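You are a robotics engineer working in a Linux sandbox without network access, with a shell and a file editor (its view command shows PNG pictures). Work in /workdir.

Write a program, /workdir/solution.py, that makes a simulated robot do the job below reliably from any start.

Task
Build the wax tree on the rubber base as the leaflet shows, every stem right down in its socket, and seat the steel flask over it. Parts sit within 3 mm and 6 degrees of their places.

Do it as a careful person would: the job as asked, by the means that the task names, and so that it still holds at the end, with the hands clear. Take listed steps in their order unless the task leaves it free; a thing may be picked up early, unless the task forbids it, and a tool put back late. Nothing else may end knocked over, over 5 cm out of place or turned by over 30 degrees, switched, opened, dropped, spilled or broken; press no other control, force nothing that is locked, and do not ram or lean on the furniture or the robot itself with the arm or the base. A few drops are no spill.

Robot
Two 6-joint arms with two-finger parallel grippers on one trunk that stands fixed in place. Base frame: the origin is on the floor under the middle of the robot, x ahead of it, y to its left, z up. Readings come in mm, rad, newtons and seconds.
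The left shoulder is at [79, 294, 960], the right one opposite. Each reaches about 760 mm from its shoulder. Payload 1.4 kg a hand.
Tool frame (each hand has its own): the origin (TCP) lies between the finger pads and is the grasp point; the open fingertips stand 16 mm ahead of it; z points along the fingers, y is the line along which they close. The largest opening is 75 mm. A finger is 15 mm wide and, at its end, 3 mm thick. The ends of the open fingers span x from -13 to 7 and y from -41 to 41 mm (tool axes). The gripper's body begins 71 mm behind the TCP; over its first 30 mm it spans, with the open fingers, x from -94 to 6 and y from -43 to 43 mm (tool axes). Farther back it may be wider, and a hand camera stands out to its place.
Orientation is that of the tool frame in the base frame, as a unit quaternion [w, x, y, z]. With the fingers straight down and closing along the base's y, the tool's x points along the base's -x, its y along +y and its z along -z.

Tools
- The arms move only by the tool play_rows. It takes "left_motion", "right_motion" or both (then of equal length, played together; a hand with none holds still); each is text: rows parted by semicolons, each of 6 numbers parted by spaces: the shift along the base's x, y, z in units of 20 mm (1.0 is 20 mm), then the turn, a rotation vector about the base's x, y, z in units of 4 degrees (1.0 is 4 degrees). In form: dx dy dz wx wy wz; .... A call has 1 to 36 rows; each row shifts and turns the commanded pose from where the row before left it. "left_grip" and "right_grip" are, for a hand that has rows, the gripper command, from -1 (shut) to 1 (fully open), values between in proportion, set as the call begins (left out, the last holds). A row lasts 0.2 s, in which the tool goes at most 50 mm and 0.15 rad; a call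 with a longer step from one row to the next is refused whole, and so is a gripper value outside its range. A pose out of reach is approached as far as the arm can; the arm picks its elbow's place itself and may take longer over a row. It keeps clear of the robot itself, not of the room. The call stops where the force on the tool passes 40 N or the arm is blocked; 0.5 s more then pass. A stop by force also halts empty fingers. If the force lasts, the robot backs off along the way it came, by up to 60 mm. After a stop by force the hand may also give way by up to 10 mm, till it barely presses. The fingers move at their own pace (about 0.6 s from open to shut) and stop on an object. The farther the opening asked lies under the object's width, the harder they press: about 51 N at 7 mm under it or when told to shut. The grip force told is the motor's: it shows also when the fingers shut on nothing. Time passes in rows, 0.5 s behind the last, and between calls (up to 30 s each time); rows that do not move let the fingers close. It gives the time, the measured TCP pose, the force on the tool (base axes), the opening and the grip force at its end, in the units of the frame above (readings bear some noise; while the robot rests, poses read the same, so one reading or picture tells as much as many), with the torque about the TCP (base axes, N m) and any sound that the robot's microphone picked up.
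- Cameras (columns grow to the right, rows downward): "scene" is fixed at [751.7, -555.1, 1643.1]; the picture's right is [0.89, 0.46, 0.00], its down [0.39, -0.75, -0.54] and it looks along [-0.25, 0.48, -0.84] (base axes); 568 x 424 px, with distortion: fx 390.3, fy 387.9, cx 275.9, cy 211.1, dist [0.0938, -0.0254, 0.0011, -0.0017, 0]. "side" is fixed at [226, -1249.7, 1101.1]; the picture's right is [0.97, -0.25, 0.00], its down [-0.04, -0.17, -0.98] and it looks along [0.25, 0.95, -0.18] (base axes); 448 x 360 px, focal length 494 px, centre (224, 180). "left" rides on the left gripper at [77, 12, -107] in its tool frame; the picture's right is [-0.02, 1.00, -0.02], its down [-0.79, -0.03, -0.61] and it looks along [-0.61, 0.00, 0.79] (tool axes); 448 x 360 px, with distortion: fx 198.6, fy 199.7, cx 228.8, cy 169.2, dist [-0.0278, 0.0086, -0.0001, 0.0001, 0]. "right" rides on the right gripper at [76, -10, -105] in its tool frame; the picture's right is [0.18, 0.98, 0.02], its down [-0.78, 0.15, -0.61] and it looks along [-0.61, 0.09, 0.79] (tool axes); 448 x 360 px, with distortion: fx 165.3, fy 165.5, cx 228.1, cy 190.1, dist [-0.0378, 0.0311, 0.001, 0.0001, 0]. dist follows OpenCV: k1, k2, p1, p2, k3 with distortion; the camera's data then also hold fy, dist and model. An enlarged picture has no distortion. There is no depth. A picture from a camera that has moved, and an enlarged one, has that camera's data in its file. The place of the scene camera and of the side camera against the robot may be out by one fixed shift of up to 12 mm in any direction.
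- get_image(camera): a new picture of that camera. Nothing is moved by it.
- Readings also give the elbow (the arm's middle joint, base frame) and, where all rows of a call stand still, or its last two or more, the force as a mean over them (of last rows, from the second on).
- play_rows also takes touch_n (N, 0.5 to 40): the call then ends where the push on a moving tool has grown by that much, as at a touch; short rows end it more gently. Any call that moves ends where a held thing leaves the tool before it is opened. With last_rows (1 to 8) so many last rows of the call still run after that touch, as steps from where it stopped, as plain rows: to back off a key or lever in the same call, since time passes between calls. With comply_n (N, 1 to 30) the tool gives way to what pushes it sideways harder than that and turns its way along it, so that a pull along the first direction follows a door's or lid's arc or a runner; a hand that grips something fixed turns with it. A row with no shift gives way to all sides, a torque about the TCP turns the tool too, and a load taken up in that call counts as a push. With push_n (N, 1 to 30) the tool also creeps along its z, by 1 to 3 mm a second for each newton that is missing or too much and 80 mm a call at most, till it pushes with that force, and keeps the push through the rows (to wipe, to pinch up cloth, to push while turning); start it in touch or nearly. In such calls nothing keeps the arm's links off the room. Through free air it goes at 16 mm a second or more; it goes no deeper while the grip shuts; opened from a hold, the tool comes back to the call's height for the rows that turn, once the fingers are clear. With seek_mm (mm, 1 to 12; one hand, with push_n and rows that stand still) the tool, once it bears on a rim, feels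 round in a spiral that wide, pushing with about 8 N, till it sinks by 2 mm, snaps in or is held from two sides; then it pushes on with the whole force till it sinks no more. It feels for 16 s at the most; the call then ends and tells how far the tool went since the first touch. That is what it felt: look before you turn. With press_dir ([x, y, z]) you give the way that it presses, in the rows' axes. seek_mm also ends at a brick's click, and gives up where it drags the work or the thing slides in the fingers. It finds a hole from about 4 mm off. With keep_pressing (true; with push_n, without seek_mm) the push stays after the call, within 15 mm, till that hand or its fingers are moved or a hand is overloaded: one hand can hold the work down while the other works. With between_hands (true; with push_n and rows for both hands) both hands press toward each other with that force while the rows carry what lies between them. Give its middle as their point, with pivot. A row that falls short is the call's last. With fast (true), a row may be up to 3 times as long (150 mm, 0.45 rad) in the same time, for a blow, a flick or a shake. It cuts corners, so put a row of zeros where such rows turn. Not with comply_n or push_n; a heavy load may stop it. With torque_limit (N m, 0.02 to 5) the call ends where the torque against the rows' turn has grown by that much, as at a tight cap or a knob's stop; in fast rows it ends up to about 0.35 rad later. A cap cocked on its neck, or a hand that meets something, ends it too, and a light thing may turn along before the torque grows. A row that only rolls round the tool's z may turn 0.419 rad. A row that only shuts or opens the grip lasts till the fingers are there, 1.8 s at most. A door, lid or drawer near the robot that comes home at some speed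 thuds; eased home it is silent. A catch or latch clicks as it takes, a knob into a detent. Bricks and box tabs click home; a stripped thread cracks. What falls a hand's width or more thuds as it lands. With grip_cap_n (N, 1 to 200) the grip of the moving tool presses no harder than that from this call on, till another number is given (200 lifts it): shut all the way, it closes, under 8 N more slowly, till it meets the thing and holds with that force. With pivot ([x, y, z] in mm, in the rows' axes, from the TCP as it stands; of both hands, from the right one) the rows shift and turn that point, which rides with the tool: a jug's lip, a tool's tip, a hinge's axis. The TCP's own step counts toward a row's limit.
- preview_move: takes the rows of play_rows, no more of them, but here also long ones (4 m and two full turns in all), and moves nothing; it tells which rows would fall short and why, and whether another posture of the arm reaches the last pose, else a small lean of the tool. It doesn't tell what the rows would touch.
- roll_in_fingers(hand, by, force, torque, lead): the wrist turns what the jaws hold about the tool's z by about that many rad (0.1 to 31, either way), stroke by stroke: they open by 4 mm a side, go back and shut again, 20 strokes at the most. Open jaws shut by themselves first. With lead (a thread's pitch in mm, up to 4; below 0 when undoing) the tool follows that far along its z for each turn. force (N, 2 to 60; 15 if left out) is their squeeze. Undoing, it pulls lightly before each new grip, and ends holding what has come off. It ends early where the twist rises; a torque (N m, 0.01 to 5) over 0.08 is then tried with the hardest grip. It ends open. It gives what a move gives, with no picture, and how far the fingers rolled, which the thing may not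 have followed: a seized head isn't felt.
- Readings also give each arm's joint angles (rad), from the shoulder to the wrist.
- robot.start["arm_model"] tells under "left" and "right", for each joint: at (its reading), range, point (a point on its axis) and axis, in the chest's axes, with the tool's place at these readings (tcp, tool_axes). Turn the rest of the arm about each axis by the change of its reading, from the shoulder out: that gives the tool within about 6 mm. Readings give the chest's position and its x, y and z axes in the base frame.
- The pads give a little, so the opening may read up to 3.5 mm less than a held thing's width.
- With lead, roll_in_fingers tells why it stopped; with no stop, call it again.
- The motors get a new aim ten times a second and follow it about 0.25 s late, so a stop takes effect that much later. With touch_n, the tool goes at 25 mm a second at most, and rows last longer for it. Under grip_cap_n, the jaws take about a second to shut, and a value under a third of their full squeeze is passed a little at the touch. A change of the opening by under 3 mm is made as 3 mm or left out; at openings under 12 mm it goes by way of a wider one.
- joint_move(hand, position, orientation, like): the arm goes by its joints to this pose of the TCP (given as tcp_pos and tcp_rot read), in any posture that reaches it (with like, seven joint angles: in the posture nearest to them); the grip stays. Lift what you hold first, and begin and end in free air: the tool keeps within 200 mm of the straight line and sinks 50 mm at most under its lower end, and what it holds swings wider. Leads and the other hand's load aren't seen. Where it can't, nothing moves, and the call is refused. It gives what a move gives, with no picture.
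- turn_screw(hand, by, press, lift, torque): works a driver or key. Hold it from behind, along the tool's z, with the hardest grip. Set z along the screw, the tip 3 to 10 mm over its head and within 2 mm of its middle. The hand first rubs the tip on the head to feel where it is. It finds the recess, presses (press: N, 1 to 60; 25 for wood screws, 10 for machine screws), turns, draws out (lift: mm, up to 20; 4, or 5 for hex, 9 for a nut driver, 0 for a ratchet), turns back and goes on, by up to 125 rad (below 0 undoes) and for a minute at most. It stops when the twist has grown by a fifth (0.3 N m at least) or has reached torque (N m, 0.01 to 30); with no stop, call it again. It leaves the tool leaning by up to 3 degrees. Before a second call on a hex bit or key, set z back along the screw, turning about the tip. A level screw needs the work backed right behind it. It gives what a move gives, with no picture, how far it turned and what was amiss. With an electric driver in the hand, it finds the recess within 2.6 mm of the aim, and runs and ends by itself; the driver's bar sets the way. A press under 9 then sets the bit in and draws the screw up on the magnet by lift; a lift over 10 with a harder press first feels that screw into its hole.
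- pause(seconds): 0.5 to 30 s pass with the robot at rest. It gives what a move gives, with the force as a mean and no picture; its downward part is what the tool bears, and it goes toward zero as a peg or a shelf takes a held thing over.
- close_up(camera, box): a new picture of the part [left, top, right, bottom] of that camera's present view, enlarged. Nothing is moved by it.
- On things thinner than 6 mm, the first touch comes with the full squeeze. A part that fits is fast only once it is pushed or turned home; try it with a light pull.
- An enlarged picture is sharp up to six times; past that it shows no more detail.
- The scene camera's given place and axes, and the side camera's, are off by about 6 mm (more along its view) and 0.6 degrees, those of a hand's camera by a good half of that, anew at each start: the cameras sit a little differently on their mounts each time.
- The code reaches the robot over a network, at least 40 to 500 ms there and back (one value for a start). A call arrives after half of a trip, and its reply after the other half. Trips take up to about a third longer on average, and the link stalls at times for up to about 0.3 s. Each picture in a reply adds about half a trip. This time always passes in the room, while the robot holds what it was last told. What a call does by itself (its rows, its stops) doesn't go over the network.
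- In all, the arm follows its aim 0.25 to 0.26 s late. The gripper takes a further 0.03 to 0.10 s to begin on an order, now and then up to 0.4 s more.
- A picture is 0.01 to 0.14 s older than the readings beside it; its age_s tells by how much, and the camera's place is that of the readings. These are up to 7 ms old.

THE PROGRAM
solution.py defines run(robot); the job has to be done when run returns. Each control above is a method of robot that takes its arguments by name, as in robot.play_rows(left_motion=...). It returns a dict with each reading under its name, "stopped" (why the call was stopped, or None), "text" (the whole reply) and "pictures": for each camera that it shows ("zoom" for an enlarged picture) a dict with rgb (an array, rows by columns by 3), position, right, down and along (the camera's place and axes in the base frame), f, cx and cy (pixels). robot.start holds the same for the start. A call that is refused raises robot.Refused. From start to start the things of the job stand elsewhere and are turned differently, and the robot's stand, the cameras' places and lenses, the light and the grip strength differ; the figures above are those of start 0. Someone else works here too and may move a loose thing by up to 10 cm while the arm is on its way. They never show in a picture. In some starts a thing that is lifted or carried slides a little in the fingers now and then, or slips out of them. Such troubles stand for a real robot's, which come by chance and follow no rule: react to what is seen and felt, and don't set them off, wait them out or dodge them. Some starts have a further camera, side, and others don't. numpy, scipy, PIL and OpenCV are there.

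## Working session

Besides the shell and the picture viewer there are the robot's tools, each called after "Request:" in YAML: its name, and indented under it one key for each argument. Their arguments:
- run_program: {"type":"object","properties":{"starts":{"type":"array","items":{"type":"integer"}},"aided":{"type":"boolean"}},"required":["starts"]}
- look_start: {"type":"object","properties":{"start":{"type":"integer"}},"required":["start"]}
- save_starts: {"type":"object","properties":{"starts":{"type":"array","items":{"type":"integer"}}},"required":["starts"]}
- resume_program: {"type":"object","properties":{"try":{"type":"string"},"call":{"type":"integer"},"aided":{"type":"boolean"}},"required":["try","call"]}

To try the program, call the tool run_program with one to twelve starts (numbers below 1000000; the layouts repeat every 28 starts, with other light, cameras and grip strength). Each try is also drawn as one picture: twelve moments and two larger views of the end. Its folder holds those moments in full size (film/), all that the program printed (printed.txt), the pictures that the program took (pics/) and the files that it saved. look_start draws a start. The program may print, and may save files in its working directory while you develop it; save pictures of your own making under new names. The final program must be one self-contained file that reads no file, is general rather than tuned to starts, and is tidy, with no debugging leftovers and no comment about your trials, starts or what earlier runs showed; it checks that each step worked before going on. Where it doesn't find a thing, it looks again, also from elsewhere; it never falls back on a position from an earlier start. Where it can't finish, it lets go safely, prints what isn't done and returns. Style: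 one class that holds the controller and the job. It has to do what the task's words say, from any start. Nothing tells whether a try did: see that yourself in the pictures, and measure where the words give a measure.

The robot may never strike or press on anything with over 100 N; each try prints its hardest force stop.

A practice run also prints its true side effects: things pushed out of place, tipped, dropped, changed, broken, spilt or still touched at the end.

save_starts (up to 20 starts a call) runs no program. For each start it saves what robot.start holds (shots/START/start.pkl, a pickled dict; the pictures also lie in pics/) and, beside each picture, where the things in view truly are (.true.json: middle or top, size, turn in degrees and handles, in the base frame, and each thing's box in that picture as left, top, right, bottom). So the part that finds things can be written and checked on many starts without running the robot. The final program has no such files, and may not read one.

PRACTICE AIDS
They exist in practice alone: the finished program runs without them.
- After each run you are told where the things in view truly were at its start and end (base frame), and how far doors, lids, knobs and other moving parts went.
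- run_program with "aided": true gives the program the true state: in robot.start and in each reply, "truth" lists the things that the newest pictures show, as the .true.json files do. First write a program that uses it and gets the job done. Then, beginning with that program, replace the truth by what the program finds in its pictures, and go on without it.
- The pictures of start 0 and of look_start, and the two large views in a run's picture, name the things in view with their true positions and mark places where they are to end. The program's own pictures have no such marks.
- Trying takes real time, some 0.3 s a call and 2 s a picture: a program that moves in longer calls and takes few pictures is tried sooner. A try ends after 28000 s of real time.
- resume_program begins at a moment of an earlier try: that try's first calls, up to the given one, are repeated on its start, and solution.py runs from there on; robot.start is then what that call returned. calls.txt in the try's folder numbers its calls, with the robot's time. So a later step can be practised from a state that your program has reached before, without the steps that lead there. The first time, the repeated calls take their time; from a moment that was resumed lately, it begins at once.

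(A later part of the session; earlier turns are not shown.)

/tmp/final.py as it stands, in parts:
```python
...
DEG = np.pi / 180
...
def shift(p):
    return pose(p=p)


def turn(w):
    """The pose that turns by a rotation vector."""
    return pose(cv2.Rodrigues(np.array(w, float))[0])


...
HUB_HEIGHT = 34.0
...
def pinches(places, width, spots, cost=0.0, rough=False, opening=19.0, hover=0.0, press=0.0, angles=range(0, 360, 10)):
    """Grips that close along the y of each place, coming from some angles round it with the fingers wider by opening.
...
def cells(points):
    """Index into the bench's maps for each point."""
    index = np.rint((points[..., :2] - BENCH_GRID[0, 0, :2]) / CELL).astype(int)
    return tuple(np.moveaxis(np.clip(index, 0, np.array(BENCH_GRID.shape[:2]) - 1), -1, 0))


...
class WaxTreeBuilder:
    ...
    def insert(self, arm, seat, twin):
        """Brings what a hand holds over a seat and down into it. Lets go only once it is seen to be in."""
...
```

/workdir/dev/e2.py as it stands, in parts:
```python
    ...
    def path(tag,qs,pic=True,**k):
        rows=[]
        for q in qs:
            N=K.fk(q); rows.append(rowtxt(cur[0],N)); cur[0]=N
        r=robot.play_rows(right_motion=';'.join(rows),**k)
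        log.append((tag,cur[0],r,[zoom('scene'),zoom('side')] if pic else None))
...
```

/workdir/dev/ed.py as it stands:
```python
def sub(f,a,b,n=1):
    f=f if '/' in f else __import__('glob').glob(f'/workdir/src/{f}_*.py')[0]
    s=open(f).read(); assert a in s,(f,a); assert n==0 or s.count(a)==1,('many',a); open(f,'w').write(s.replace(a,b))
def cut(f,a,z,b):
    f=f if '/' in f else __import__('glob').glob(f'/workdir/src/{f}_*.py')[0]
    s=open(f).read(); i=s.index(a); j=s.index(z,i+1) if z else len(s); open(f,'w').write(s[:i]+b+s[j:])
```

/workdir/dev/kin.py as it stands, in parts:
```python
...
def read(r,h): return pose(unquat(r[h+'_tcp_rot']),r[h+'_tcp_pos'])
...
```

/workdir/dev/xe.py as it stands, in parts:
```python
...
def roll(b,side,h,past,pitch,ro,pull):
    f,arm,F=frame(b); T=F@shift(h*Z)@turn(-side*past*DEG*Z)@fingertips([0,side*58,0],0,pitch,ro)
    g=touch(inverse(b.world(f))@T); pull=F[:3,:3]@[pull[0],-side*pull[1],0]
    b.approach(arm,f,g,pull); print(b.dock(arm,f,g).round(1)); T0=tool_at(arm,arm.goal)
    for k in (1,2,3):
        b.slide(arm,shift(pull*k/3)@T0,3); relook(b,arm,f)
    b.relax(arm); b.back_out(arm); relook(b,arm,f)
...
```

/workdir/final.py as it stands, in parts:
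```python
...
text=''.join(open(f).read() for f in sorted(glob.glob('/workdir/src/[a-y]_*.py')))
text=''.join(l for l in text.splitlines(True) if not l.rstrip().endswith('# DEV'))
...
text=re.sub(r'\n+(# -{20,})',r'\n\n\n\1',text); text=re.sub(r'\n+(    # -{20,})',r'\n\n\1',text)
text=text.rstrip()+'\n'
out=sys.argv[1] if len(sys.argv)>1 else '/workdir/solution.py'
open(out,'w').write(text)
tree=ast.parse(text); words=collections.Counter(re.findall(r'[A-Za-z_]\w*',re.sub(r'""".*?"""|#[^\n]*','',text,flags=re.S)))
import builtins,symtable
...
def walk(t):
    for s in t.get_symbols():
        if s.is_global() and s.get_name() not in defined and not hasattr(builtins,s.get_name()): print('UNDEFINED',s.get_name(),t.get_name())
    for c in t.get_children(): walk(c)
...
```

```bash
cd /workdir && cat > dev/wrap.py <<'EOF'
import io, tokenize, textwrap, ast
W=120
PEN={'for':-2,'if':2,'else':3,'or':1,'and':2,'<':6,'>':6,'<=':6,'>=':6,'|':5,'&':5,'+':6,'-':7,'*':11,'/':12,'@':10}
def flow(toks,indent):
    best=[1e9,None]
    def go(i,line,stack,lines,cost):
        if cost>=best[0]: return
        while i<len(toks):
            sp,t=toks[i]
            if sp and stack and line.strip() and (toks[i-1][1]==',' or t in PEN) and len(lines)<5:
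                pen=0 if toks[i-1][1]==',' else PEN[t]
                nl=' '*stack[-1]+t; st=stack+[len(nl)] if t in '([{' else stack
                go(i+1,nl,st,lines+[line],cost+18+5*len(stack)+pen+((W-len(line))/40)**2+max(0,stack[-1]-45)/4)
            line+=(' ' if sp else '')+t
            if len(line)>W: return
            if t in ('(','[','{'): stack=stack+[len(line)]
            elif t in (')',']','}'): stack=stack[:-1]
            i+=1
        cost+=max(0,22-len(line.strip()))/4
        if cost<best[0]: best[:]=cost,lines+[line]
    go(0,' '*indent,[],[],0)
    return best
def variants(toks):
    yield toks,0
    words=[t for _,t in toks]; depth=0; at=None
    for i,t in enumerate(words):
        depth+=(t in('(','[','{'))-(t in(')',']','}'))
        if depth==0 and at is None and ((i==0 and t in('return','if','elif','while','yield')) or t in('=','+=','-=') or (t=='in' and words[0]=='for')): at=i+1
    if at:
        end=len(toks)-(words[-1]==':')
        yield toks[:at]+[(1,'('),(0,words[at])]+toks[at+1:end]+[(0,')')]+toks[end:],-4
def wrap(text):
    lines=text.split('\n'); out=[]; cur=[]; edits=[]
    for tk in tokenize.generate_tokens(io.StringIO(text).readline):
        if tk.type in(tokenize.INDENT,tokenize.DEDENT,tokenize.NL,tokenize.ENDMARKER) or (tk.type==tokenize.COMMENT and not cur): continue
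        if tk.type!=tokenize.NEWLINE: cur.append(tk); continue
        a,b=cur[0].start[0]-1,cur[-1].end[0]; ind=cur[0].start[1]
        if max(map(len,lines[a:b]))>W:
            if len(cur)==1 and cur[0].string.startswith('"""'):
                s=' '.join(cur[0].string[3:-3].split()); head,dot,rest=s.partition('. ')
                if dot and ind+len(head)+4<=W: new=[' '*ind+'"""'+head+'.']+textwrap.wrap(rest+'"""',W,initial_indent=' '*ind,subsequent_indent=' '*ind)
                else: new=textwrap.wrap('"""'+s+'"""',W-12,initial_indent=' '*ind,subsequent_indent=' '*ind)
            else:
                com=[' '*ind+t.string for t in cur if t.type==tokenize.COMMENT]; toks=[]; prev=None; fs=None
                for t in cur:
                    if t.type==tokenize.COMMENT: continue
                    sp=int(prev is not None and t.start!=prev.end and prev.string not in('(','[','{'))
                    if t.type==tokenize.FSTRING_START and not fs: fs=(sp,t.start)
                    elif fs and t.type==tokenize.FSTRING_END: toks.append((fs[0],lines[t.start[0]-1][fs[1][1]:t.end[1]])); fs=None
                    elif not fs: toks.append((sp,t.string))
                    prev=t
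                res=[(c+x,l) for v,x in variants(toks) for c,l in [flow(v,ind)] if l and (len(l)>1 or not x)]
                new=com+min(res,key=lambda r:r[0])[1] if res else lines[a:b]
            edits.append((a,b,new))
        cur=[]
    for a,b,new in edits[::-1]: lines[a:b]=new
    res='\n'.join(lines)
    def norm(t):
        tree=ast.parse(t)
        for n in ast.walk(tree):
            if isinstance(n,ast.Expr) and isinstance(n.value,ast.Constant): n.value.value=' '.join(n.value.value.split())
        return ast.dump(tree)
    assert norm(res)==norm(text)
    return res
EOF
python3 - <<'EOF'
s=open('/workdir/final.py').read()
if 'wrap' not in s:
    s=s.replace("text=text.rstrip()+'\\n'\n","text=text.rstrip()+'\\n'\nsys.path.insert(0,'/workdir/dev'); from wrap import wrap; text=wrap(text)\n")
    open('/workdir/final.py','w').write(s)
a=open('/workdir/src/a_geom.py').read()
if not a.startswith('"""'):
    a='''"""Builds the wax tree on the rubber base as the leaflet shows, and seats the steel flask over it.

The arms are soft and their readings are off, so all fine work is steered by sight. One filter holds the poses of
the parts, the hands and the cameras; it is fed by fitting models of the parts and the fingers to the pictures.
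While one hand takes or seats a part, the camera of the other watches it.
"""

'''+a
    open('/workdir/src/a_geom.py','w').write(a)
EOF
cp solution.py /tmp/unwrapped.py; time python3 final.py; diff /tmp/unwrapped.py solution.py | grep '^>' | cut -c3- | sed -n 1,170p
```

```text
unused globals ['run']
unused attrs set() unused methods {'__init__'}
self attrs undefined set()
2599 lines; over 120/130/140/160: 5 3 2 0
"""Builds the wax tree on the rubber base as the leaflet shows, and seats the steel flask over it.

The arms are soft and their readings are off, so all fine work is steered by sight. One filter holds the poses of
the parts, the hands and the cameras; it is fed by fitting models of the parts and the fingers to the pictures.
While one hand takes or seats a part, the camera of the other watches it.
"""

    but not for fitting it. The fingers are lined up by hover over the grip, then lowered and pressed on the bench by
    press."""
    return [Record(T=place @ turn(angle * DEG * Y) @ shift([-x, 0, -z]), width=width, opening=opening,
                   cost=cost + extra, rough=rough, hover=hover, press=press) for place in places for angle in angles
            for x, z, extra in spots]
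    return [turn(angle * DEG * Z) @ shift([0, radius, height]) @ turn(flip * Z) for angle in angles
            for flip in (0, np.pi)]
        if ((points @ tipped.T).max(0).min() > (points @ down).max() - 0.02
            and all((twins[:, :3, :3] @ other @ down).max() < 0.95 for other in downs)):
            yield rest(pose(Rotation.align_vectors([-Z], [down])[0].as_matrix(),
                            (FALL_HEIGHT + (shape.points @ down).max()) * Z), wobble=8, rise=8)
def define(name, colour, solids, grips, rests, spacing, folds, squeeze, catch, length=0.0,
           play=None, rolls=(), flips=()):
    folds is its symmetry about z, flips are its other symmetries, and squeeze is the grip (N) that suits it. Its tip
    lies by length under its origin, and finds its way into a seat from as far off as catch. There it can still move by
    play."""
    shape, twins = mesh(*solids), np.array([flip @ turn(2 * np.pi * k / folds * Z) for flip in (pose(), *flips)
                                            for k in range(folds)])
    kind = Record(name=name, colour=colour, shape=shape, studs=studs(shape, spacing), twins=twins, rests=rests,
                  falls=[*falls(shape, twins), *rolls], squeeze=squeeze, catch=catch, play=play, tip=-length * Z,
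                  stem=6.5 - length if length else -np.inf, grips=table(grips))
        way.seen = Record(colour=colour, stem=kind.stem, shape=mesh(*[(np.maximum(points, hidden + 0.01 * points * Z),
                                                                       faces) for points, faces in solids]))
    grips = pinches([pose()], width, [(5, 14, 0), (10, 11, 0.2), (2.5, 13, 0.1), (0, 15, 0.3), (4, 18, 0.8),
                                      (-4, 18, 1.2), (3, 21, 1.8)])
                 + [Record(**vars(grip) | {"width": head_width})
                    for grip, depth in zip(grips, depths) if depth.mean() > 3.3])
        grips += pinches([place], radius - 7, [(-1, 14, 0.3), (2, 13.8, 0), (5, 14.5, 0.3), (7.8, 13.6, 2)],
                         1 + 4 * (angle > 30), True, 10.5, hover=9)
    for grip in pinches([stem @ turn(angle * DEG * Y) @ turn(90 * DEG * Z) for angle in (-12, 0, 12)], 3,
                        [(-1, 14.5, 0), (2.5, 14.5, 0), (6, 14.8, 0)], 0, True, 12, hover=9, press=1.5):
        # keeps the pads off the ring
        grip.T = shift(-np.clip(3.5 + on_pad(apply(inverse(grip.T), solids[0][0])).max(), 0, 2.5) * Z) @ grip.T
        # under the fingers' sloping edge, the stem may be squeezed out
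        grip.cost += (side < 0) * (6 + 50 * abs(skewness))
    grips += pinches([stem @ turn(angle * DEG * Z) for angle in range(0, 180, 20)], 3, [(1.5, 11, 0)], 1, True, 12,
                     angles=range(0, 360, 15))
    rolls = [rest(shift((radius + FALL_HEIGHT) * Z) @ turn(angle * DEG * Y), wobble=10, rise=8)
             for angle in range(65, 181, 23)]
    return define(name, colour, solids, grips, rests, spacing=3, folds=2, squeeze=20, catch=1.0,
                  length=length, rolls=rolls)
                for grip in pinches([shift(z * Z)], 9.9, [(-2, 3, 0), (1, 12, 1.5)], cost)]
               + pinches([shift(55 * Z)], 9.9, [(1, 13, 0)], 20, True),
               [rest(shift(4.95 * Z) @ turn(90 * DEG * X) @ shift(-60 * Z)), rest(shift(8 * Z), 28, 1, 1.5)], spacing=5,
               folds=4, squeeze=20, catch=0.9, play=spread((0.2, 0.2, 0.4), 1.2))
              [lathe([(56, 0.8), (56, 20), (53, 20), (50.5, 17.3), (50.5, DISH_HEIGHT), (22, DISH_HEIGHT),
                      (13, BASE_HEIGHT)], 64), lathe([(5.05, BASE_HEIGHT - 1), (5.05, BASE_HEIGHT + 0.02)], 4)],
              pinches(wall(53.2, 16.5, range(0, 90, 15)), 5.5, [(1, 9, 0)]), [rest()], spacing=7,
              folds=4, squeeze=200, catch=5)
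    return mesh(*[loft([[(x, side * (width / 2 + y), z)
                         for x, y in ((7 + margin, inner), (7 + margin, outer), (least, outer), (least, inner))]
                        for (z, least, outer), inner in zip(FINGER + margin * np.array([1, -0.7, 0.3]), hollows)])
                  for side in (1, -1)])
    rgb = cv2.resize(picture["rgb"], None, fx=scale, fy=scale,
                     interpolation=cv2.INTER_AREA if scale < 1 else cv2.INTER_LINEAR)
        view.tints[colour] = {"red": lambda: r - g
                              - np.maximum(0.26 + 0.8 * (b - g), np.clip(0.23 + 0.7 * (g - b), 0.3, 0.52)),
    a, b, c = np.moveaxis(planes[facing] / volume[facing, None, None], 1,
                          0).astype(np.float32) @ directions.T.astype(np.float32)
    cones = np.arcsin(np.minimum(np.array([radius] + [item.radius
                                                      for item in scenery]) / np.linalg.norm(centres, axis=1), 1))
    chosen = (((left != right) | (left & shape.sharp & (creases | glancing)))
              & (points[shape.edges[:, :2], 2].min(1) > 20))
        worth[edge.outline] *= (change[edge.outline].sum(2)
                                > 0.2) * np.minimum(colours[edge.outline, 10:].mean(2) / 140, 1) ** 2
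        ends_here = ((inside - outside > 0.06) & (outside < 0.05)
                     & (inside + 0.6 * np.maximum(inside - outside - 0.1, 0) > -0.3))
        worth[edge.outline] *= np.where(edge.glancing[:, None], may_end,
                                        ends_here * np.minimum(inside - outside, 0.4))[edge.outline]
        edge = contour(view, kind.shape, T, [(triangles * T[2, 3] / guess[2, 3], alike) for triangles, alike in others],
                       reach <= 3 or kind.colour == "steel")
    shade = np.dstack([np.log(smooth + 15),
                       cv2.GaussianBlur(np.log(smooth + 80) @ np.float32([-hue_weight, hue_weight, 0]), (0, 0), 2.5)])
FINGER_STUDS = np.vstack([points[(points[:, 2] > low) & (points[:, 2] <= high)] for points, low,
                          high in ((studs(fingers(20), 5), -2, 17), (studs(fingers(20), 10), -30, -2),
                                   (studs(fingers(20), 18), -72, -30))])
# fingertips may come nearer to the bench
GRAZE = np.interp(np.r_[FINGER_STUDS[:, 2], PALM_STUDS[:, 2]], (-40, 5), (0, 4))
    """Where to aim so that a tool that is held up at T presses on a point with a force.
    A soft arm does not press the way it is aimed."""
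    pitches = bend(arm, np.hypot(x, y) - arm.lengths[0] - arm.lengths[3] * np.cos(pitch),
                   z + arm.lengths[3] * np.sin(pitch), pitch)
    return np.stack([heading, *pitches, np.arcsin(np.clip(aside[..., 2], -1, 1)),
                     np.arctan2(top[..., 1], -top[..., 0])], axis=-1)
                          np.maximum(body.narrow[which] / 2 - y, y - body.wide[which] / 2 - thickness),
                          np.maximum(z - 16, -71 - z))
    """What it costs to set a part down from each grip and to fetch it anew: more if the hand can't lay it
    down as it should lie."""
    return (shift(place) @ turn(yaw * DEG * Z) @ turn(pitch * DEG * Y) @ turn(roll * DEG * X) @ turn(90 * DEG * Y)
            @ shift([-2.5, 0, -16]))
    """Ways to draw a lying ring over the bench with shut fingertips: dipped steeply into its hole, or else
    pressed on its far wall."""
        for (far, cost), (pitch, roll) in itertools.product(((13.5, 8), (10.5, 11), (0, 28), (-8, 30)),
                                                            ((26, 89), (29, 85), (35, 85), (35, 60), (45, 30))):
    # the wrists can't turn the hands to face each other
    cost += np.interp(tools[:, 2, 2], (-0.85, -0.5, 0.5), (4, 0, 0), np.inf, np.inf)
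            room = np.minimum(room,
                              (hand_distance(body, owner.ball_points[carried]) - owner.ball_radii[carried] - 6).min(1))
    return passing_costs(giver, kind, inverse(kind.grips.T[k]), kind.grips.width[k],
                         min(kind.grips.opening[k], OPEN_TO_LEAVE)).min(0)
    """What it costs to seat a part from each grip of a hand, given both hands' fitting costs.
    Grips that are cheap to take may pass it on."""
    heading, out, up, pitch, swing, roll = random.uniform([-1.4, 80, -130, -0.3, -1.2, -1.9],
                                                          [1.4, 480, 330, 2.1, 1.2, 1.9], (16000, 6)).T
BENCH_GRID = np.stack(np.meshgrid(np.arange(100, 1000, CELL), np.arange(-750, 750, CELL), [0.0], indexing="ij"),
                      axis=-1)[:, :, 0]
    return np.maximum(np.linalg.norm((points - arm.foot)[..., :2], axis=-1) - EASY_REACH,
                      0) + np.maximum(OFF_TRUNK - points[..., 0], 0)
    """The cells between the robot and the bench: its edge is the straight line along which the bare top
    ends most often."""
    lines = (front[:-25, None] + ((front[25:] - front[:-25]) / (columns[25:] - columns[:-25]))[:, None]
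             * (np.arange(bare.shape[1]) - columns[:-25, None]))
        self.things = [self.add_frame(Record(kind=kind, found=False, sure=False, checked=False, handled=False,
                                             seat=None, seated=False, refits=0), self.bench, pose(), spread(0, 0))
                       for kind in PARTS]
            arm.read, arm.width, arm.force = (read, reply[f"{arm.name}_gripper_width"],
                                              np.array(reply[f"{arm.name}_ft_force"]))
            self.loosen(thing, amount ** 2 * spread((0.8, 0.8, 0.1 * loose),
                                                    (0.6 * loose, 0.6 * loose, 40 / thing.kind.shape.radius), thing.T))
            kept, place = (np.exp(-amount ** 2 / 4),
                           min(thing.seat.T @ thing.kind.twins, key=lambda T: gap(T, thing.T)[1]))
            self.loosen(thing, amount ** 2 * lever @ spread((0.2, 0.2, 0.5),
                                                            (1.5, 2.5, 1.2) if thing.kind in TIERS else 0.5) @ lever.T)
        return (self.doubt.copy(), [frame.T for frame in self.frames], [arm.errors.copy() for arm in self.arms],
                [thing.sure for thing in self.things])
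        """The parts and their holders; for a camera, also the arms.
        Only its own fingers are just where they are believed."""
        items = [prop(thing.kind.shape, self.world(thing), thing.kind.colour, thing)
                 for thing in self.known()] + self.holders()
        return [item if item.radius > 30 or np.linalg.norm(item.middle - focus) < 70
                else prop(BALL, pose(0.8 * item.radius * np.eye(3), item.middle)) for item in items]
                + [prop(BALL, pose(radius * np.eye(3), centre), "black")
                   for centre, radius in zip(body.balls[0], body.radii)])
        items = [item for item in self.scenery(camera) + self.woodwork * (frame is self.base)
                 if item.owner is not frame]
        # of the other hand's fingers only the ends are in view
        size = 20 if kind.colour == "grey" else kind.shape.radius
            fits = [fit_pose(view, kind, guess, doubt, *start)
                    for start in ((moved, fit.twist), (others, 0 * fit.twist), (others, 0 * fit.twist, 20))]
        if (not fit or fit.quality < least or fit.support < 20
            or fit.twist @ np.linalg.solve(doubt, fit.twist) > (50 if getattr(frame, "sure", True) else 18)):
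        return (unit(self.world(camera)[:3, 3] - self.middle(thing)) @ unit(thing.witness - self.middle(thing))
                < np.cos(15 * DEG))
        return self.zoom_on(camera, np.vstack([*map(self.surface, things), *points]),
                            5 + 1.5 * np.sqrt(max(map(np.trace, doubts))))
            if self.measure(coarse, arm, Record(shape=shape, colour="grey", stem=-np.inf), 1.1, 0.58,
                            np.outer(sight, sight)):
        """Which of some poses of a part explains best how both hands' cameras show some parts.
        Those like the first are preferred."""
        points, scores = (np.vstack([self.surface(mark) for mark in marks]),
                          np.array([gap(T, poses[0])[1] for T in poses]) * (0.1 - 0.15 * len(marks)))
            fit = search_pose(view, self.looks(mark), [self.relation(mark, view.camera)[0]], spread(5, 4),
                              self.in_the_way(view.camera, mark, mark.kind))
        poses = [spot @ turn(yaw * Z) @ inverse(spot) @ thing.T
                 for yaw in (np.arange(0, 360, 10) * DEG if tree else thing.rest.yaws)]
        poses = [thing.T] + [pads @ turn(angle * DEG * axis) @ inverse(pads) @ thing.T for axis in axes
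                             for angle in (-12, 12, -24, 24, -36, 36)]
            poses += [pivot @ turn(angle * DEG * thing.T[:3, 1]) @ inverse(pivot) @ thing.T
                      for angle in range(15, 360, 15)]
        shade = cv2.remap(view.image.mean(2), pixels(view, apply(self.relation(self.base, camera)[0],
                                                                 ring)).astype(np.float32), None, cv2.INTER_CUBIC)
        """Pixels where a picture looks most like a big round part that stands on the bench, or lies where
        it was bare."""
real	0m2.183s
user	0m2.155s
sys	0m0.020s
```

```bash
cd /workdir && python3 - <<'EOF'
s=open('dev/wrap.py').read()
a=s.index('def flow'); b=s.index('def variants')
s=s[:a]+'''def flow(toks,indent):
    best=[1e9,None]; ranks=[]; depth=0; target=False
    for i,(sp,t) in enumerate(toks):
        target=target and t!='in'
        ranks.append(20*depth+(0 if toks[i-1][1]==',' else PEN[t]) if sp and not target and (toks[i-1][1]==',' or (t in PEN and toks[i+1][0])) else None)
        target=target or t=='for'
        depth+=(t in('(','[','{'))-(t in(')',']','}'))
    def go(i,line,stack,lines,cost,last,passed):
        if cost>=best[0]: return
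        while i<len(toks):
            sp,t=toks[i]; r=ranks[i]
            if r is not None:
                if stack and len(lines)<6:
                    col=stack[-1]+4*(toks[0][1]=='if' and stack[-1]==indent+4)
                    nl=' '*col+t; st=stack+[len(nl)] if t in ('(','[','{') else stack
                    go(i+1,nl,st,lines+[line],cost+14+6*len(stack)+0.7*(r-20*len(stack))+((W-len(line))/40)**2+max(0,stack[-1]-40)/3+3*(passed<r-10),r,999)
                if r<last-1: cost+=22; last=r
                passed=min(passed,r)
            line+=(' ' if sp else '')+t
            if len(line)>W: return
            if t in ('(','[','{'): stack=stack+[len(line)]
            elif t in (')',']','}'): stack=stack[:-1]
            i+=1
        cost+=max(0,22-len(line.strip()))/4
        if cost<best[0]: best[:]=cost,lines+[line]
    go(0,' '*indent,[],[],0,-99,999)
    return best
'''+s[b:]
s=s.replace("toks[end:],-4","toks[end:],-3")
open('dev/wrap.py','w').write(s)
EOF
python3 final.py; awk 'length>120{print FNR": "$0}' solution.py;  diff /tmp/unwrapped.py solution.py | grep '^>' | cut -c3- | sed -n 180,290p
```

```text
unused globals ['run']
unused attrs set() unused methods {'__init__'}
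self attrs undefined set()
2605 lines; over 120/130/140/160: 5 3 2 0
291:              + pinches([shift(30.5 * Z) @ turn(a * DEG * Z) for a in range(0, 90, 15)], 22, [(2, 14, 0)], 3, True, hover=9, angles=np.arange(0, 360, 1.5))
292:              + pinches([shift(17 * Z) @ turn(a * DEG * X) for a in (90, -90)], HUB_HEIGHT, [(0, 11, 0)], 8, True)  # the last three suit a fallen hub
297:              rolls=[rest(shift(22 * Z) @ turn(tilt * DEG * Y) @ turn(roll * DEG * Z) @ shift(-15 * Z), wobble=12, rise=8)
642: # Joints are counted here as: heading, three pitches (down is positive), swing, roll; all 0 with the arm stretched ahead.
853: # Ways to set shut fingertips before one side of a ring that stands in the rack, and the sense in which that swivels it on its stem.
                     + spread(np.sqrt(self.doubt[2, 2] * (kind.shape.radius / 90) ** 2 + 40), 1))
        fit, rest = max(fits, key=lambda pair: pair[0].quality + 0.07 * pair[0].proof - 0.004 * pair[1].wobble
                        if pair[0] else 0)
        taken += [mistake.place for mistake in self.mistakes if mistake.kind is kind
                  and np.linalg.norm(mistake.witness - eye[:3, 3]) < 40]
        thing.found = (self.measure(view, thing, rest.seen)
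                       and all(np.linalg.norm(place - self.middle(thing)) > 15 for place in taken))
        """Looks at the parts that have shown from one side only.
        One that does not show from here too, or is counted twice, was a mistake."""
            real = (thing.sure or thing not in plain or not self.is_new_side(camera, thing)
                    or self.look(camera, [thing])[0])
            if not real or any(other.kind is thing.kind and gap(self.world(other), self.world(thing))[0] < 12
                               for other in self.known(thing)):
        """Notes where a picture shows the bare bench or rack: nothing stands there, nor between there and
        the camera."""
        shows = (in_view(view, seen)
                 & (np.sum(seen ** 2, axis=-1) < 2.8 * view.f * (seen @ T[:3, 2]) ** 2 / inverse(T)[2, 3]))
        distances = {thing: np.linalg.norm((BENCH_GRID - thing.T[:3, 3])[..., :2], axis=-1) for thing in self.known()
                     if thing.parent is self.bench and thing.sure and thing.rest in thing.kind.rests}
                places = [self.on_bench(view, uv, apply(rest.T, rest.seen.shape.middle)[2])[0]
                          for rest in self.rests(kind)]
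                if (self.missing(kind)
                        and all(kind is not other or np.linalg.norm(places[0] - there) > 8 for other, there in tried)):
        sizes = {thing: thing.kind.shape.radius * camera.lens.f / np.linalg.norm(self.relation(thing, camera)[0][:3, 3])
                 for thing in self.known()}
        things.sort(key={thing: sum(other.kind is thing.kind for other in things[:k])
                         for k, thing in enumerate(things)}.get)
        """How deep each set of points reaches into room where something might stand.
        Few things are tall, so it counts less high up."""
        return ((self.clutter[cells(points)] + radii - height) * np.minimum(np.exp(1 - height / 90), 1)).max(-1,
                                                                                                             initial=0)
            near = (hand_distance(body, [middle])[:, 0] < np.linalg.norm(points - middle, axis=1).max()
                    + np.where(room > 0, 30, -np.inf))
        for swerve, height, drawn_in in itertools.product(np.linspace(0, 0.3, 1 if self.is_laden(arm) else 10),
                                                          (0, 70, 120, 180, 250, 330), (0, 90, 250)):
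            vias = [raised(arm, end + self.random.normal(0, swerve, 6), self.bench.T[2, 3] + height, drawn_in)
                    for end in (arm.goal, q)]
                room = np.minimum(room, np.minimum(nearest.query(low, distance_upper_bound=60)[0]
                                                   - (18 if self.is_laden(arm) else 4), self.headroom(low)).min(1))
                step, spin = (np.round((T[:3, 3] - arm.sent[:3, 3]) / left, 1),
                              np.round(rotvec(T @ inverse(arm.sent)) / left, 3))
            self.take_readings(self.robot.joint_move(hand=arm.name, position=reply[f"{arm.name}_tcp_pos"],
                                                     orientation=reply[f"{arm.name}_tcp_rot"],
        waves = (np.sin(np.pi * share) ** 0.5
                 * np.array([np.cos(8 * np.pi * share), np.sin(8 * np.pi * share), np.sin(6 * np.pi * share)]))
        self.follow(arm,
                    [joints(arm, nudge(about, np.r_[radius * x, radius * y, 0, 0, 0, twist * z]) @ inverse(about) @ T)
                     for x, y, z in waves.T])
        """Moves a hand, clear of the other arm and of where its load will be, to where its camera has a
        good view of a point. Each group of points should show among the scenery, best when seen along
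        across: a direction, or the axes of a plane."""
        own = ([prop(shape, pose()) for shape in (fingers(arm.width), fingers(0), PALM_SHAPE)]
               + [prop(thing.kind.shape, thing.T) for thing in self.carried_by(arm)])
        cost = (np.abs(np.linalg.norm(sight, axis=1) - distance) / 130 + 12 * ~sees
                + 0.5 * np.abs(q - arm.goal) @ [1, 1, 0.6, 0.3, 0.3, 0.2])
        room, dip = self.clearance(bulk(arm, q[shortlist], 0, 75), [*self.obstacles(), *loads],
                                   rival or self.body(arm.other))
        scenery = (self.scenery_round(focus) + self.arm_scenery(arm, postures[-1], 2.5)
                   + [prop(thing.kind.shape, T) for thing, T in watched if thing is arm.load])
        self.take_post(arm.other, focus, across, distance, body, groups, scenery,
                       apply(body.T @ arm.load.T, arm.load.kind.studs) if self.is_laden(arm) else ())
        self.follow(arm, [*straight_path(arm, tool_at(arm, arm.goal), tool_at(arm, q + run_up), 4),
                          *np.linspace(q + run_up, q, 8)])
        """Leaves a tight place by the way that was noted for it.
        A laden arm strays, so it takes a long way in stages."""
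        tolerance = np.r_[np.array([1.3, 1.8, 1.3]) * max(thing.kind.catch, 1 if grip.width else 1.6),
                          np.full(3, 0.1 if grip.rough else 0.06)]
        if (np.any(np.abs(miss) > [20, 20, 20, 0.35, 0.35, 0.35])
                or not self.has_room(arm, thing, self.world(thing) @ grip.T, grip.width, grip.opening)):
            if np.all(np.abs(miss - up * np.clip(up @ miss, -hover / 4, hover / 4))
                      < tolerance * (1 + 0.12 * attempt + (push > 6))):
                if not hover * grip.width or np.all(np.abs(miss - up * np.clip(up @ miss, -grip.press, 0)) < tolerance
                                                    * [2, 1.6, 2 + grip.press * (0.25 + 0.1 * attempt), 2, 2, 2]):
        self.arrive(arm, [T @ shift(-STANDOFF * Z), shift(lift) @ T, T], apply(T, 10 * Z),
                    [(thing, self.world(thing))], skew(sight))
        """Moves a ring with the fingertips, bearing down on it harder after each failure, and looks where
        it has got to."""
        self.take_post(arm.other, stem[0], [X, Y], 170, None, 2 * [stem],
                       self.scenery_round(stem[0]) + self.arm_scenery(arm, arm.q, 2.5))
        """How far a part's tip is beside and above its place in a seat, and by how much the part leans and
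        is twisted."""
        miss = min((difference(self.world(seat.parent) @ seat.T @ twin @ tip, self.world(thing) @ tip)
                    for twin in thing.kind.twins), key=lambda miss: miss[3:] @ miss[3:])
        watched = ([(thing, tool(height) @ thing.T) for height in {seat.depth, seat.clear}]
                   + [(seat.parent, self.world(seat.parent))])
        """Comes to a seat's mouth again and again till the part is right over it, then pushes it home.
        Tells whether it went in."""
            # the hand shoves the tree, so this grip will not do
            if thing.kind in TIERS and gap(place, self.world(seat))[0] > 5.5:
        """Pushes a part that hovers over its seat down, circling where it catches.
        Draws it out again if that fails or the seat gives way."""
        while (stalls < 3 and max(miss.aside, gap(place, self.world(seat))[0] - 1)
               < (6.5 if thing.kind is FLASK else 1.5 + thing.kind.catch)):
                self.wiggle(arm, self.world(thing), 1.5 + 0.7 * stalls,
                            (1 if thing.kind in TIERS else 4 + 1.5 * stalls) * DEG)
            aim = max(miss.height - (3.5 + stalls if stuck else 5 if miss.height > seat.depth - 4.5 else 20),
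                      -2 - stalls)
                T = (pressing(arm, tool(miss.height - 2), self.world(thing)[:3, 3], -(1.2 + stalls) * axis)
                     if stuck else T)
                cost[live] += np.where((room > 1 - 1.5 * held) & (dip < deepest), weight / np.clip(room, 1, 25),
                                       np.inf) + np.sqrt(dip)
        return (leeway(arm, q) > -0.05 * slack
                and self.clearance(bulk(arm, q, width, width + opening), self.obstacles(thing))[0][0]
                > -0.5 * slack ** 2)
        return ((45 if thing.kind is FLASK else 30) * Z if thing.parent is self.bench
                else (thing.seat.clear + 20) * self.world(thing)[:3, 2])
        return self.grip_costs(arm, T @ kind.twins[:, None] @ grips.T, grips.width, costs, lift, grips.opening,
                               self.obstacles(thing, *gone), wary=True)
        """What each twin of each grip, or of the grip that is held, costs at a seat.
        The hand's camera should see the part's tip."""
        tools, ousted = (T @ kind.twins[:, None] @ grips.T,
```

```bash
cd /workdir && sed -n 110,128p src/b_kinds.py && grep -n "Joints are counted\|Ways to set shut" src/*.py && grep -n -B2 -A3 "max(-1, initial=0)" src/g_move.py | cut -c1-170 && grep -n "0.07 \* pair" -B1 -A2 src/f_look.py
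```

```text
BAND = define_ring("wide band", "blue", 10.93, 7.9, 0.7)
SOLITAIRE = define_ring("solitaire", "purple", 10.35, 3.95, 0.6, head_width=6.7, head=[
    lathe([(2.95, 10.3), (3.35, 10.7), (3.35, 11.9)], 12),
    *[lathe([(0.65, 11.4), (0.65, 14.6)], 6, turn(k * 60 * DEG * Z) @ shift(2.6 * X)) for k in range(6)]])
HUB = define("hub", "red",
             [lathe([(8.05, 0), (8.05, HUB_HEIGHT), (6.0, HUB_HEIGHT), (5.15, 33.15), (5.15, 0)], 4, hollow=True),
              *[lathe([(3.57, -11), (3.57, 0), (2.45, 0), (1.6, -0.85), (1.6, -8)], 16, T) for T in SOCKETS]],
             pinches([shift(29.5 * Z)], 16.1, [(1, 9, 0), (1, 13, 1.5)])
             + pinches([shift(30.5 * Z) @ turn(a * DEG * Z) for a in range(0, 90, 15)], 22, [(2, 14, 0)], 3, True, hover=9, angles=np.arange(0, 360, 1.5))
             + pinches([shift(17 * Z) @ turn(a * DEG * X) for a in (90, -90)], HUB_HEIGHT, [(0, 11, 0)], 8, True)  # the last three suit a fallen hub
             + pinches([shift(11.6 * Z)], 36, [(0, 8, 0)], 6, True)
             + pinches([turn(45 * DEG * Z) @ shift([x, 0, 12.3]) for x in (-10, 10)], 28, [(0, 8, 0)], 4, True),
             [rest()],
             spacing=3.5, folds=4, squeeze=8, catch=1.3, play=spread(0.15, (0.5, 0.5, 1.5)),
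             rolls=[rest(shift(22 * Z) @ turn(tilt * DEG * Y) @ turn(roll * DEG * Z) @ shift(-15 * Z), wobble=12, rise=8)
                    for tilt, roll in ((30, 45), (60, 0), (65, 45), (85, 0), (125, 45), (145, 0))])
SPRUE = define("sprue", "red", [lathe([(4.15, 0), (4.95, 0.8), (4.95, SPRUE_LENGTH - 1.45), (3.5, SPRUE_LENGTH)], 4)],
               [grip for z, cost in ((70, 0), (90, 0.3), (110, 0.8))
                for grip in pinches([shift(z * Z)], 9.9, [(-2, 3, 0), (1, 12, 1.5)], cost)] + pinches([shift(55 * Z)], 9.9, [(1, 13, 0)], 20, True),
src/d_arm.py:2:# Joints are counted here as: heading, three pitches (down is positive), swing, roll; all 0 with the arm stretched ahead.
src/d_arm.py:203:# Ways to set shut fingertips before one side of a ring that stands in the rack, and the sense in which that swivels it on its stem.
20-        """How deep each set of points reaches into room where something might stand. Few things are tall, so it counts less high up."""
21-        height = points[..., 2] - self.bench.T[2, 3]
22:        return ((self.clutter[cells(points)] + radii - height) * np.minimum(np.exp(1 - height / 90), 1)).max(-1, initial=0)
23-
24-    def clearance(self, body, obstacles, rival=None):
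25-        """For each posture of an arm: its distance from what is known, and how deep it dips into what is not."""
243-            fits.append((search_pose(view, rest.seen, poses, doubt, others), rest))
244:        fit, rest = max(fits, key=lambda pair: pair[0].quality + 0.07 * pair[0].proof - 0.004 * pair[1].wobble if pair[0] else 0)
245-        self.last_fit = fit  # DEV
246-        if not fit or fit.quality < 0.72:
```

```bash
cd /workdir && python3 - <<'EOF'
exec(open('/workdir/dev/ed.py').read())
sub('b','''22, [(2, 14, 0)], 3, True, hover=9, angles=np.arange(0, 360, 1.5))
             + pinches([shift(17 * Z) @ turn(a * DEG * X) for a in (90, -90)], HUB_HEIGHT, [(0, 11, 0)], 8, True)  # the last three suit a fallen hub
''','''22, [(2, 14, 0)], 3, True,
                       hover=9, angles=np.arange(0, 360, 1.5))
             # the next three suit a fallen hub
             + pinches([shift(17 * Z) @ turn(a * DEG * X) for a in (90, -90)], HUB_HEIGHT, [(0, 11, 0)], 8, True)
''')
sub('b','''@ shift(-15 * Z), wobble=12, rise=8)
''','''@ shift(-15 * Z),
                         wobble=12, rise=8)
''')
sub('d','''swing, roll; all 0 with the arm stretched ahead.''','''swing, roll.
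# All are 0 with the arm stretched ahead.''')
sub('d','''stands in the rack, and the sense in which''','''stands in the rack,
# and the sense in which''')
sub('g','''        return ((self.clutter[cells(points)] + radii - height) * np.minimum(np.exp(1 - height / 90), 1)).max(-1, initial=0)
''','''        depth = self.clutter[cells(points)] + radii - height
        return (depth * np.minimum(np.exp(1 - height / 90), 1)).max(-1, initial=0)
''')
EOF
python3 final.py; grep -n -i "debug\|DEV\|trial\|start [0-9]\|print(\|open(\|pickle\|imwrite\|truth\|TODO" solution.py; python3 -c "
import time;t=time.time();import solution;print(time.time()-t)"; sed -n '/def run_job\|    def work/,$p' solution.py | tail -90
```

```text
unused globals ['run']
unused attrs set() unused methods {'__init__'}
self attrs undefined set()
2610 lines; over 120/130/140/160: 0 0 0 0
92:    """Covariance of a pose T from its standard deviations along and about the axes that T is given in."""
2600:        print(f"Not done ({self.troubled or 'no headway'}). Not in place: {', '.join(left)}."
1.5511350631713867
```

```bash
cd /workdir && tail -75 solution.py && cp solution.py final_071.py && rm -rf src_071 && cp -r src src_071 && df -h /workdir | tail -1
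```

```text
                if arm.width < 0.35 * arm.grip.width:
                    self.lose(arm.load)
                else:
                    self.put_aside(arm)
        while self.doubted:
            thing = self.doubted[-1]
            if thing.found and thing.parent is self.bench:
                self.lose(thing)
                for neighbour in filter(self.is_in_rack, self.known() if self.is_in_rack(thing) else ()):
                    self.unsettle(neighbour, 5)
            elif thing.found and thing.parent in self.things:
                self.find_base()
                self.check_tree([thing])
            self.doubted.pop()
        for kind in {thing.kind for thing in known if not thing.found}:
            self.search(kind)
        if self.failures % 3 == 0:
            self.stand_back()

    def next_step(self):
        carrier, seats = next((arm for arm in self.arms if arm.load), None), self.open_seats()
        unchecked = [thing for thing in self.things if thing.kind in TIERS and thing.seated and not thing.checked]
        if not self.surveyed:
            self.survey()
        elif not self.base.checked:
            self.find_base()
        elif unchecked and seats[0].kind not in TIERS:
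            self.find_base()
            for kind in TIERS[::-1]:
                self.check_tree([ring for ring in unchecked if ring.kind is kind])
        elif carrier and (carrier.load.bound_for.parent is self.bench or carrier.load.bound_for in seats):
            self.deliver(carrier)
        elif carrier:
            self.put_aside(carrier)
        elif over := self.rings_over(seats)[:1]:
            self.fetch(self.seats_away(over[0], 100), over)
        elif self.base.seated or self.carried_by(self.base) or not (site := self.choose_site()):
            self.fetch(seats)
        else:
            self.move_base(site)

    def build(self):
        """Works through the leaflet till it is done, or till step after step has brought nothing."""
        most = idle = 0
        while self.open_seats() and idle < 50:
            try:
                if self.troubled:
                    self.recover()
                self.troubled = False
                self.next_step()
            except (RuntimeError, ValueError, cv2.error, self.robot.Refused) as trouble:
                self.troubled, self.failures = str(trouble), self.failures + 1
            done = sum(thing.seated for thing in self.things)
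            idle, self.failures = (0, 0) if done > most else (idle + 1, self.failures)
            most = max(most, done)

    def finish(self):
        """Puts down what is still held, takes the hands clear and tells how far the job got."""
        for arm in self.arms * 3:
            with contextlib.suppress(RuntimeError, self.robot.Refused):
                self.back_out(arm)
                if arm.load:
                    self.put_aside(arm)
                self.go_home(arm)
        left = [thing.kind.name for thing in self.things[1:] if not thing.seated]
        print(f"Not done ({self.troubled or 'no headway'}). Not in place: {', '.join(left)}."
              if left else "The tree is built and the flask is seated.")


def run(robot):
    builder = WaxTreeBuilder(robot)
    try:
        builder.build()
    finally:
        builder.finish()
/dev/vda        252G   15G   67G  18% /
```

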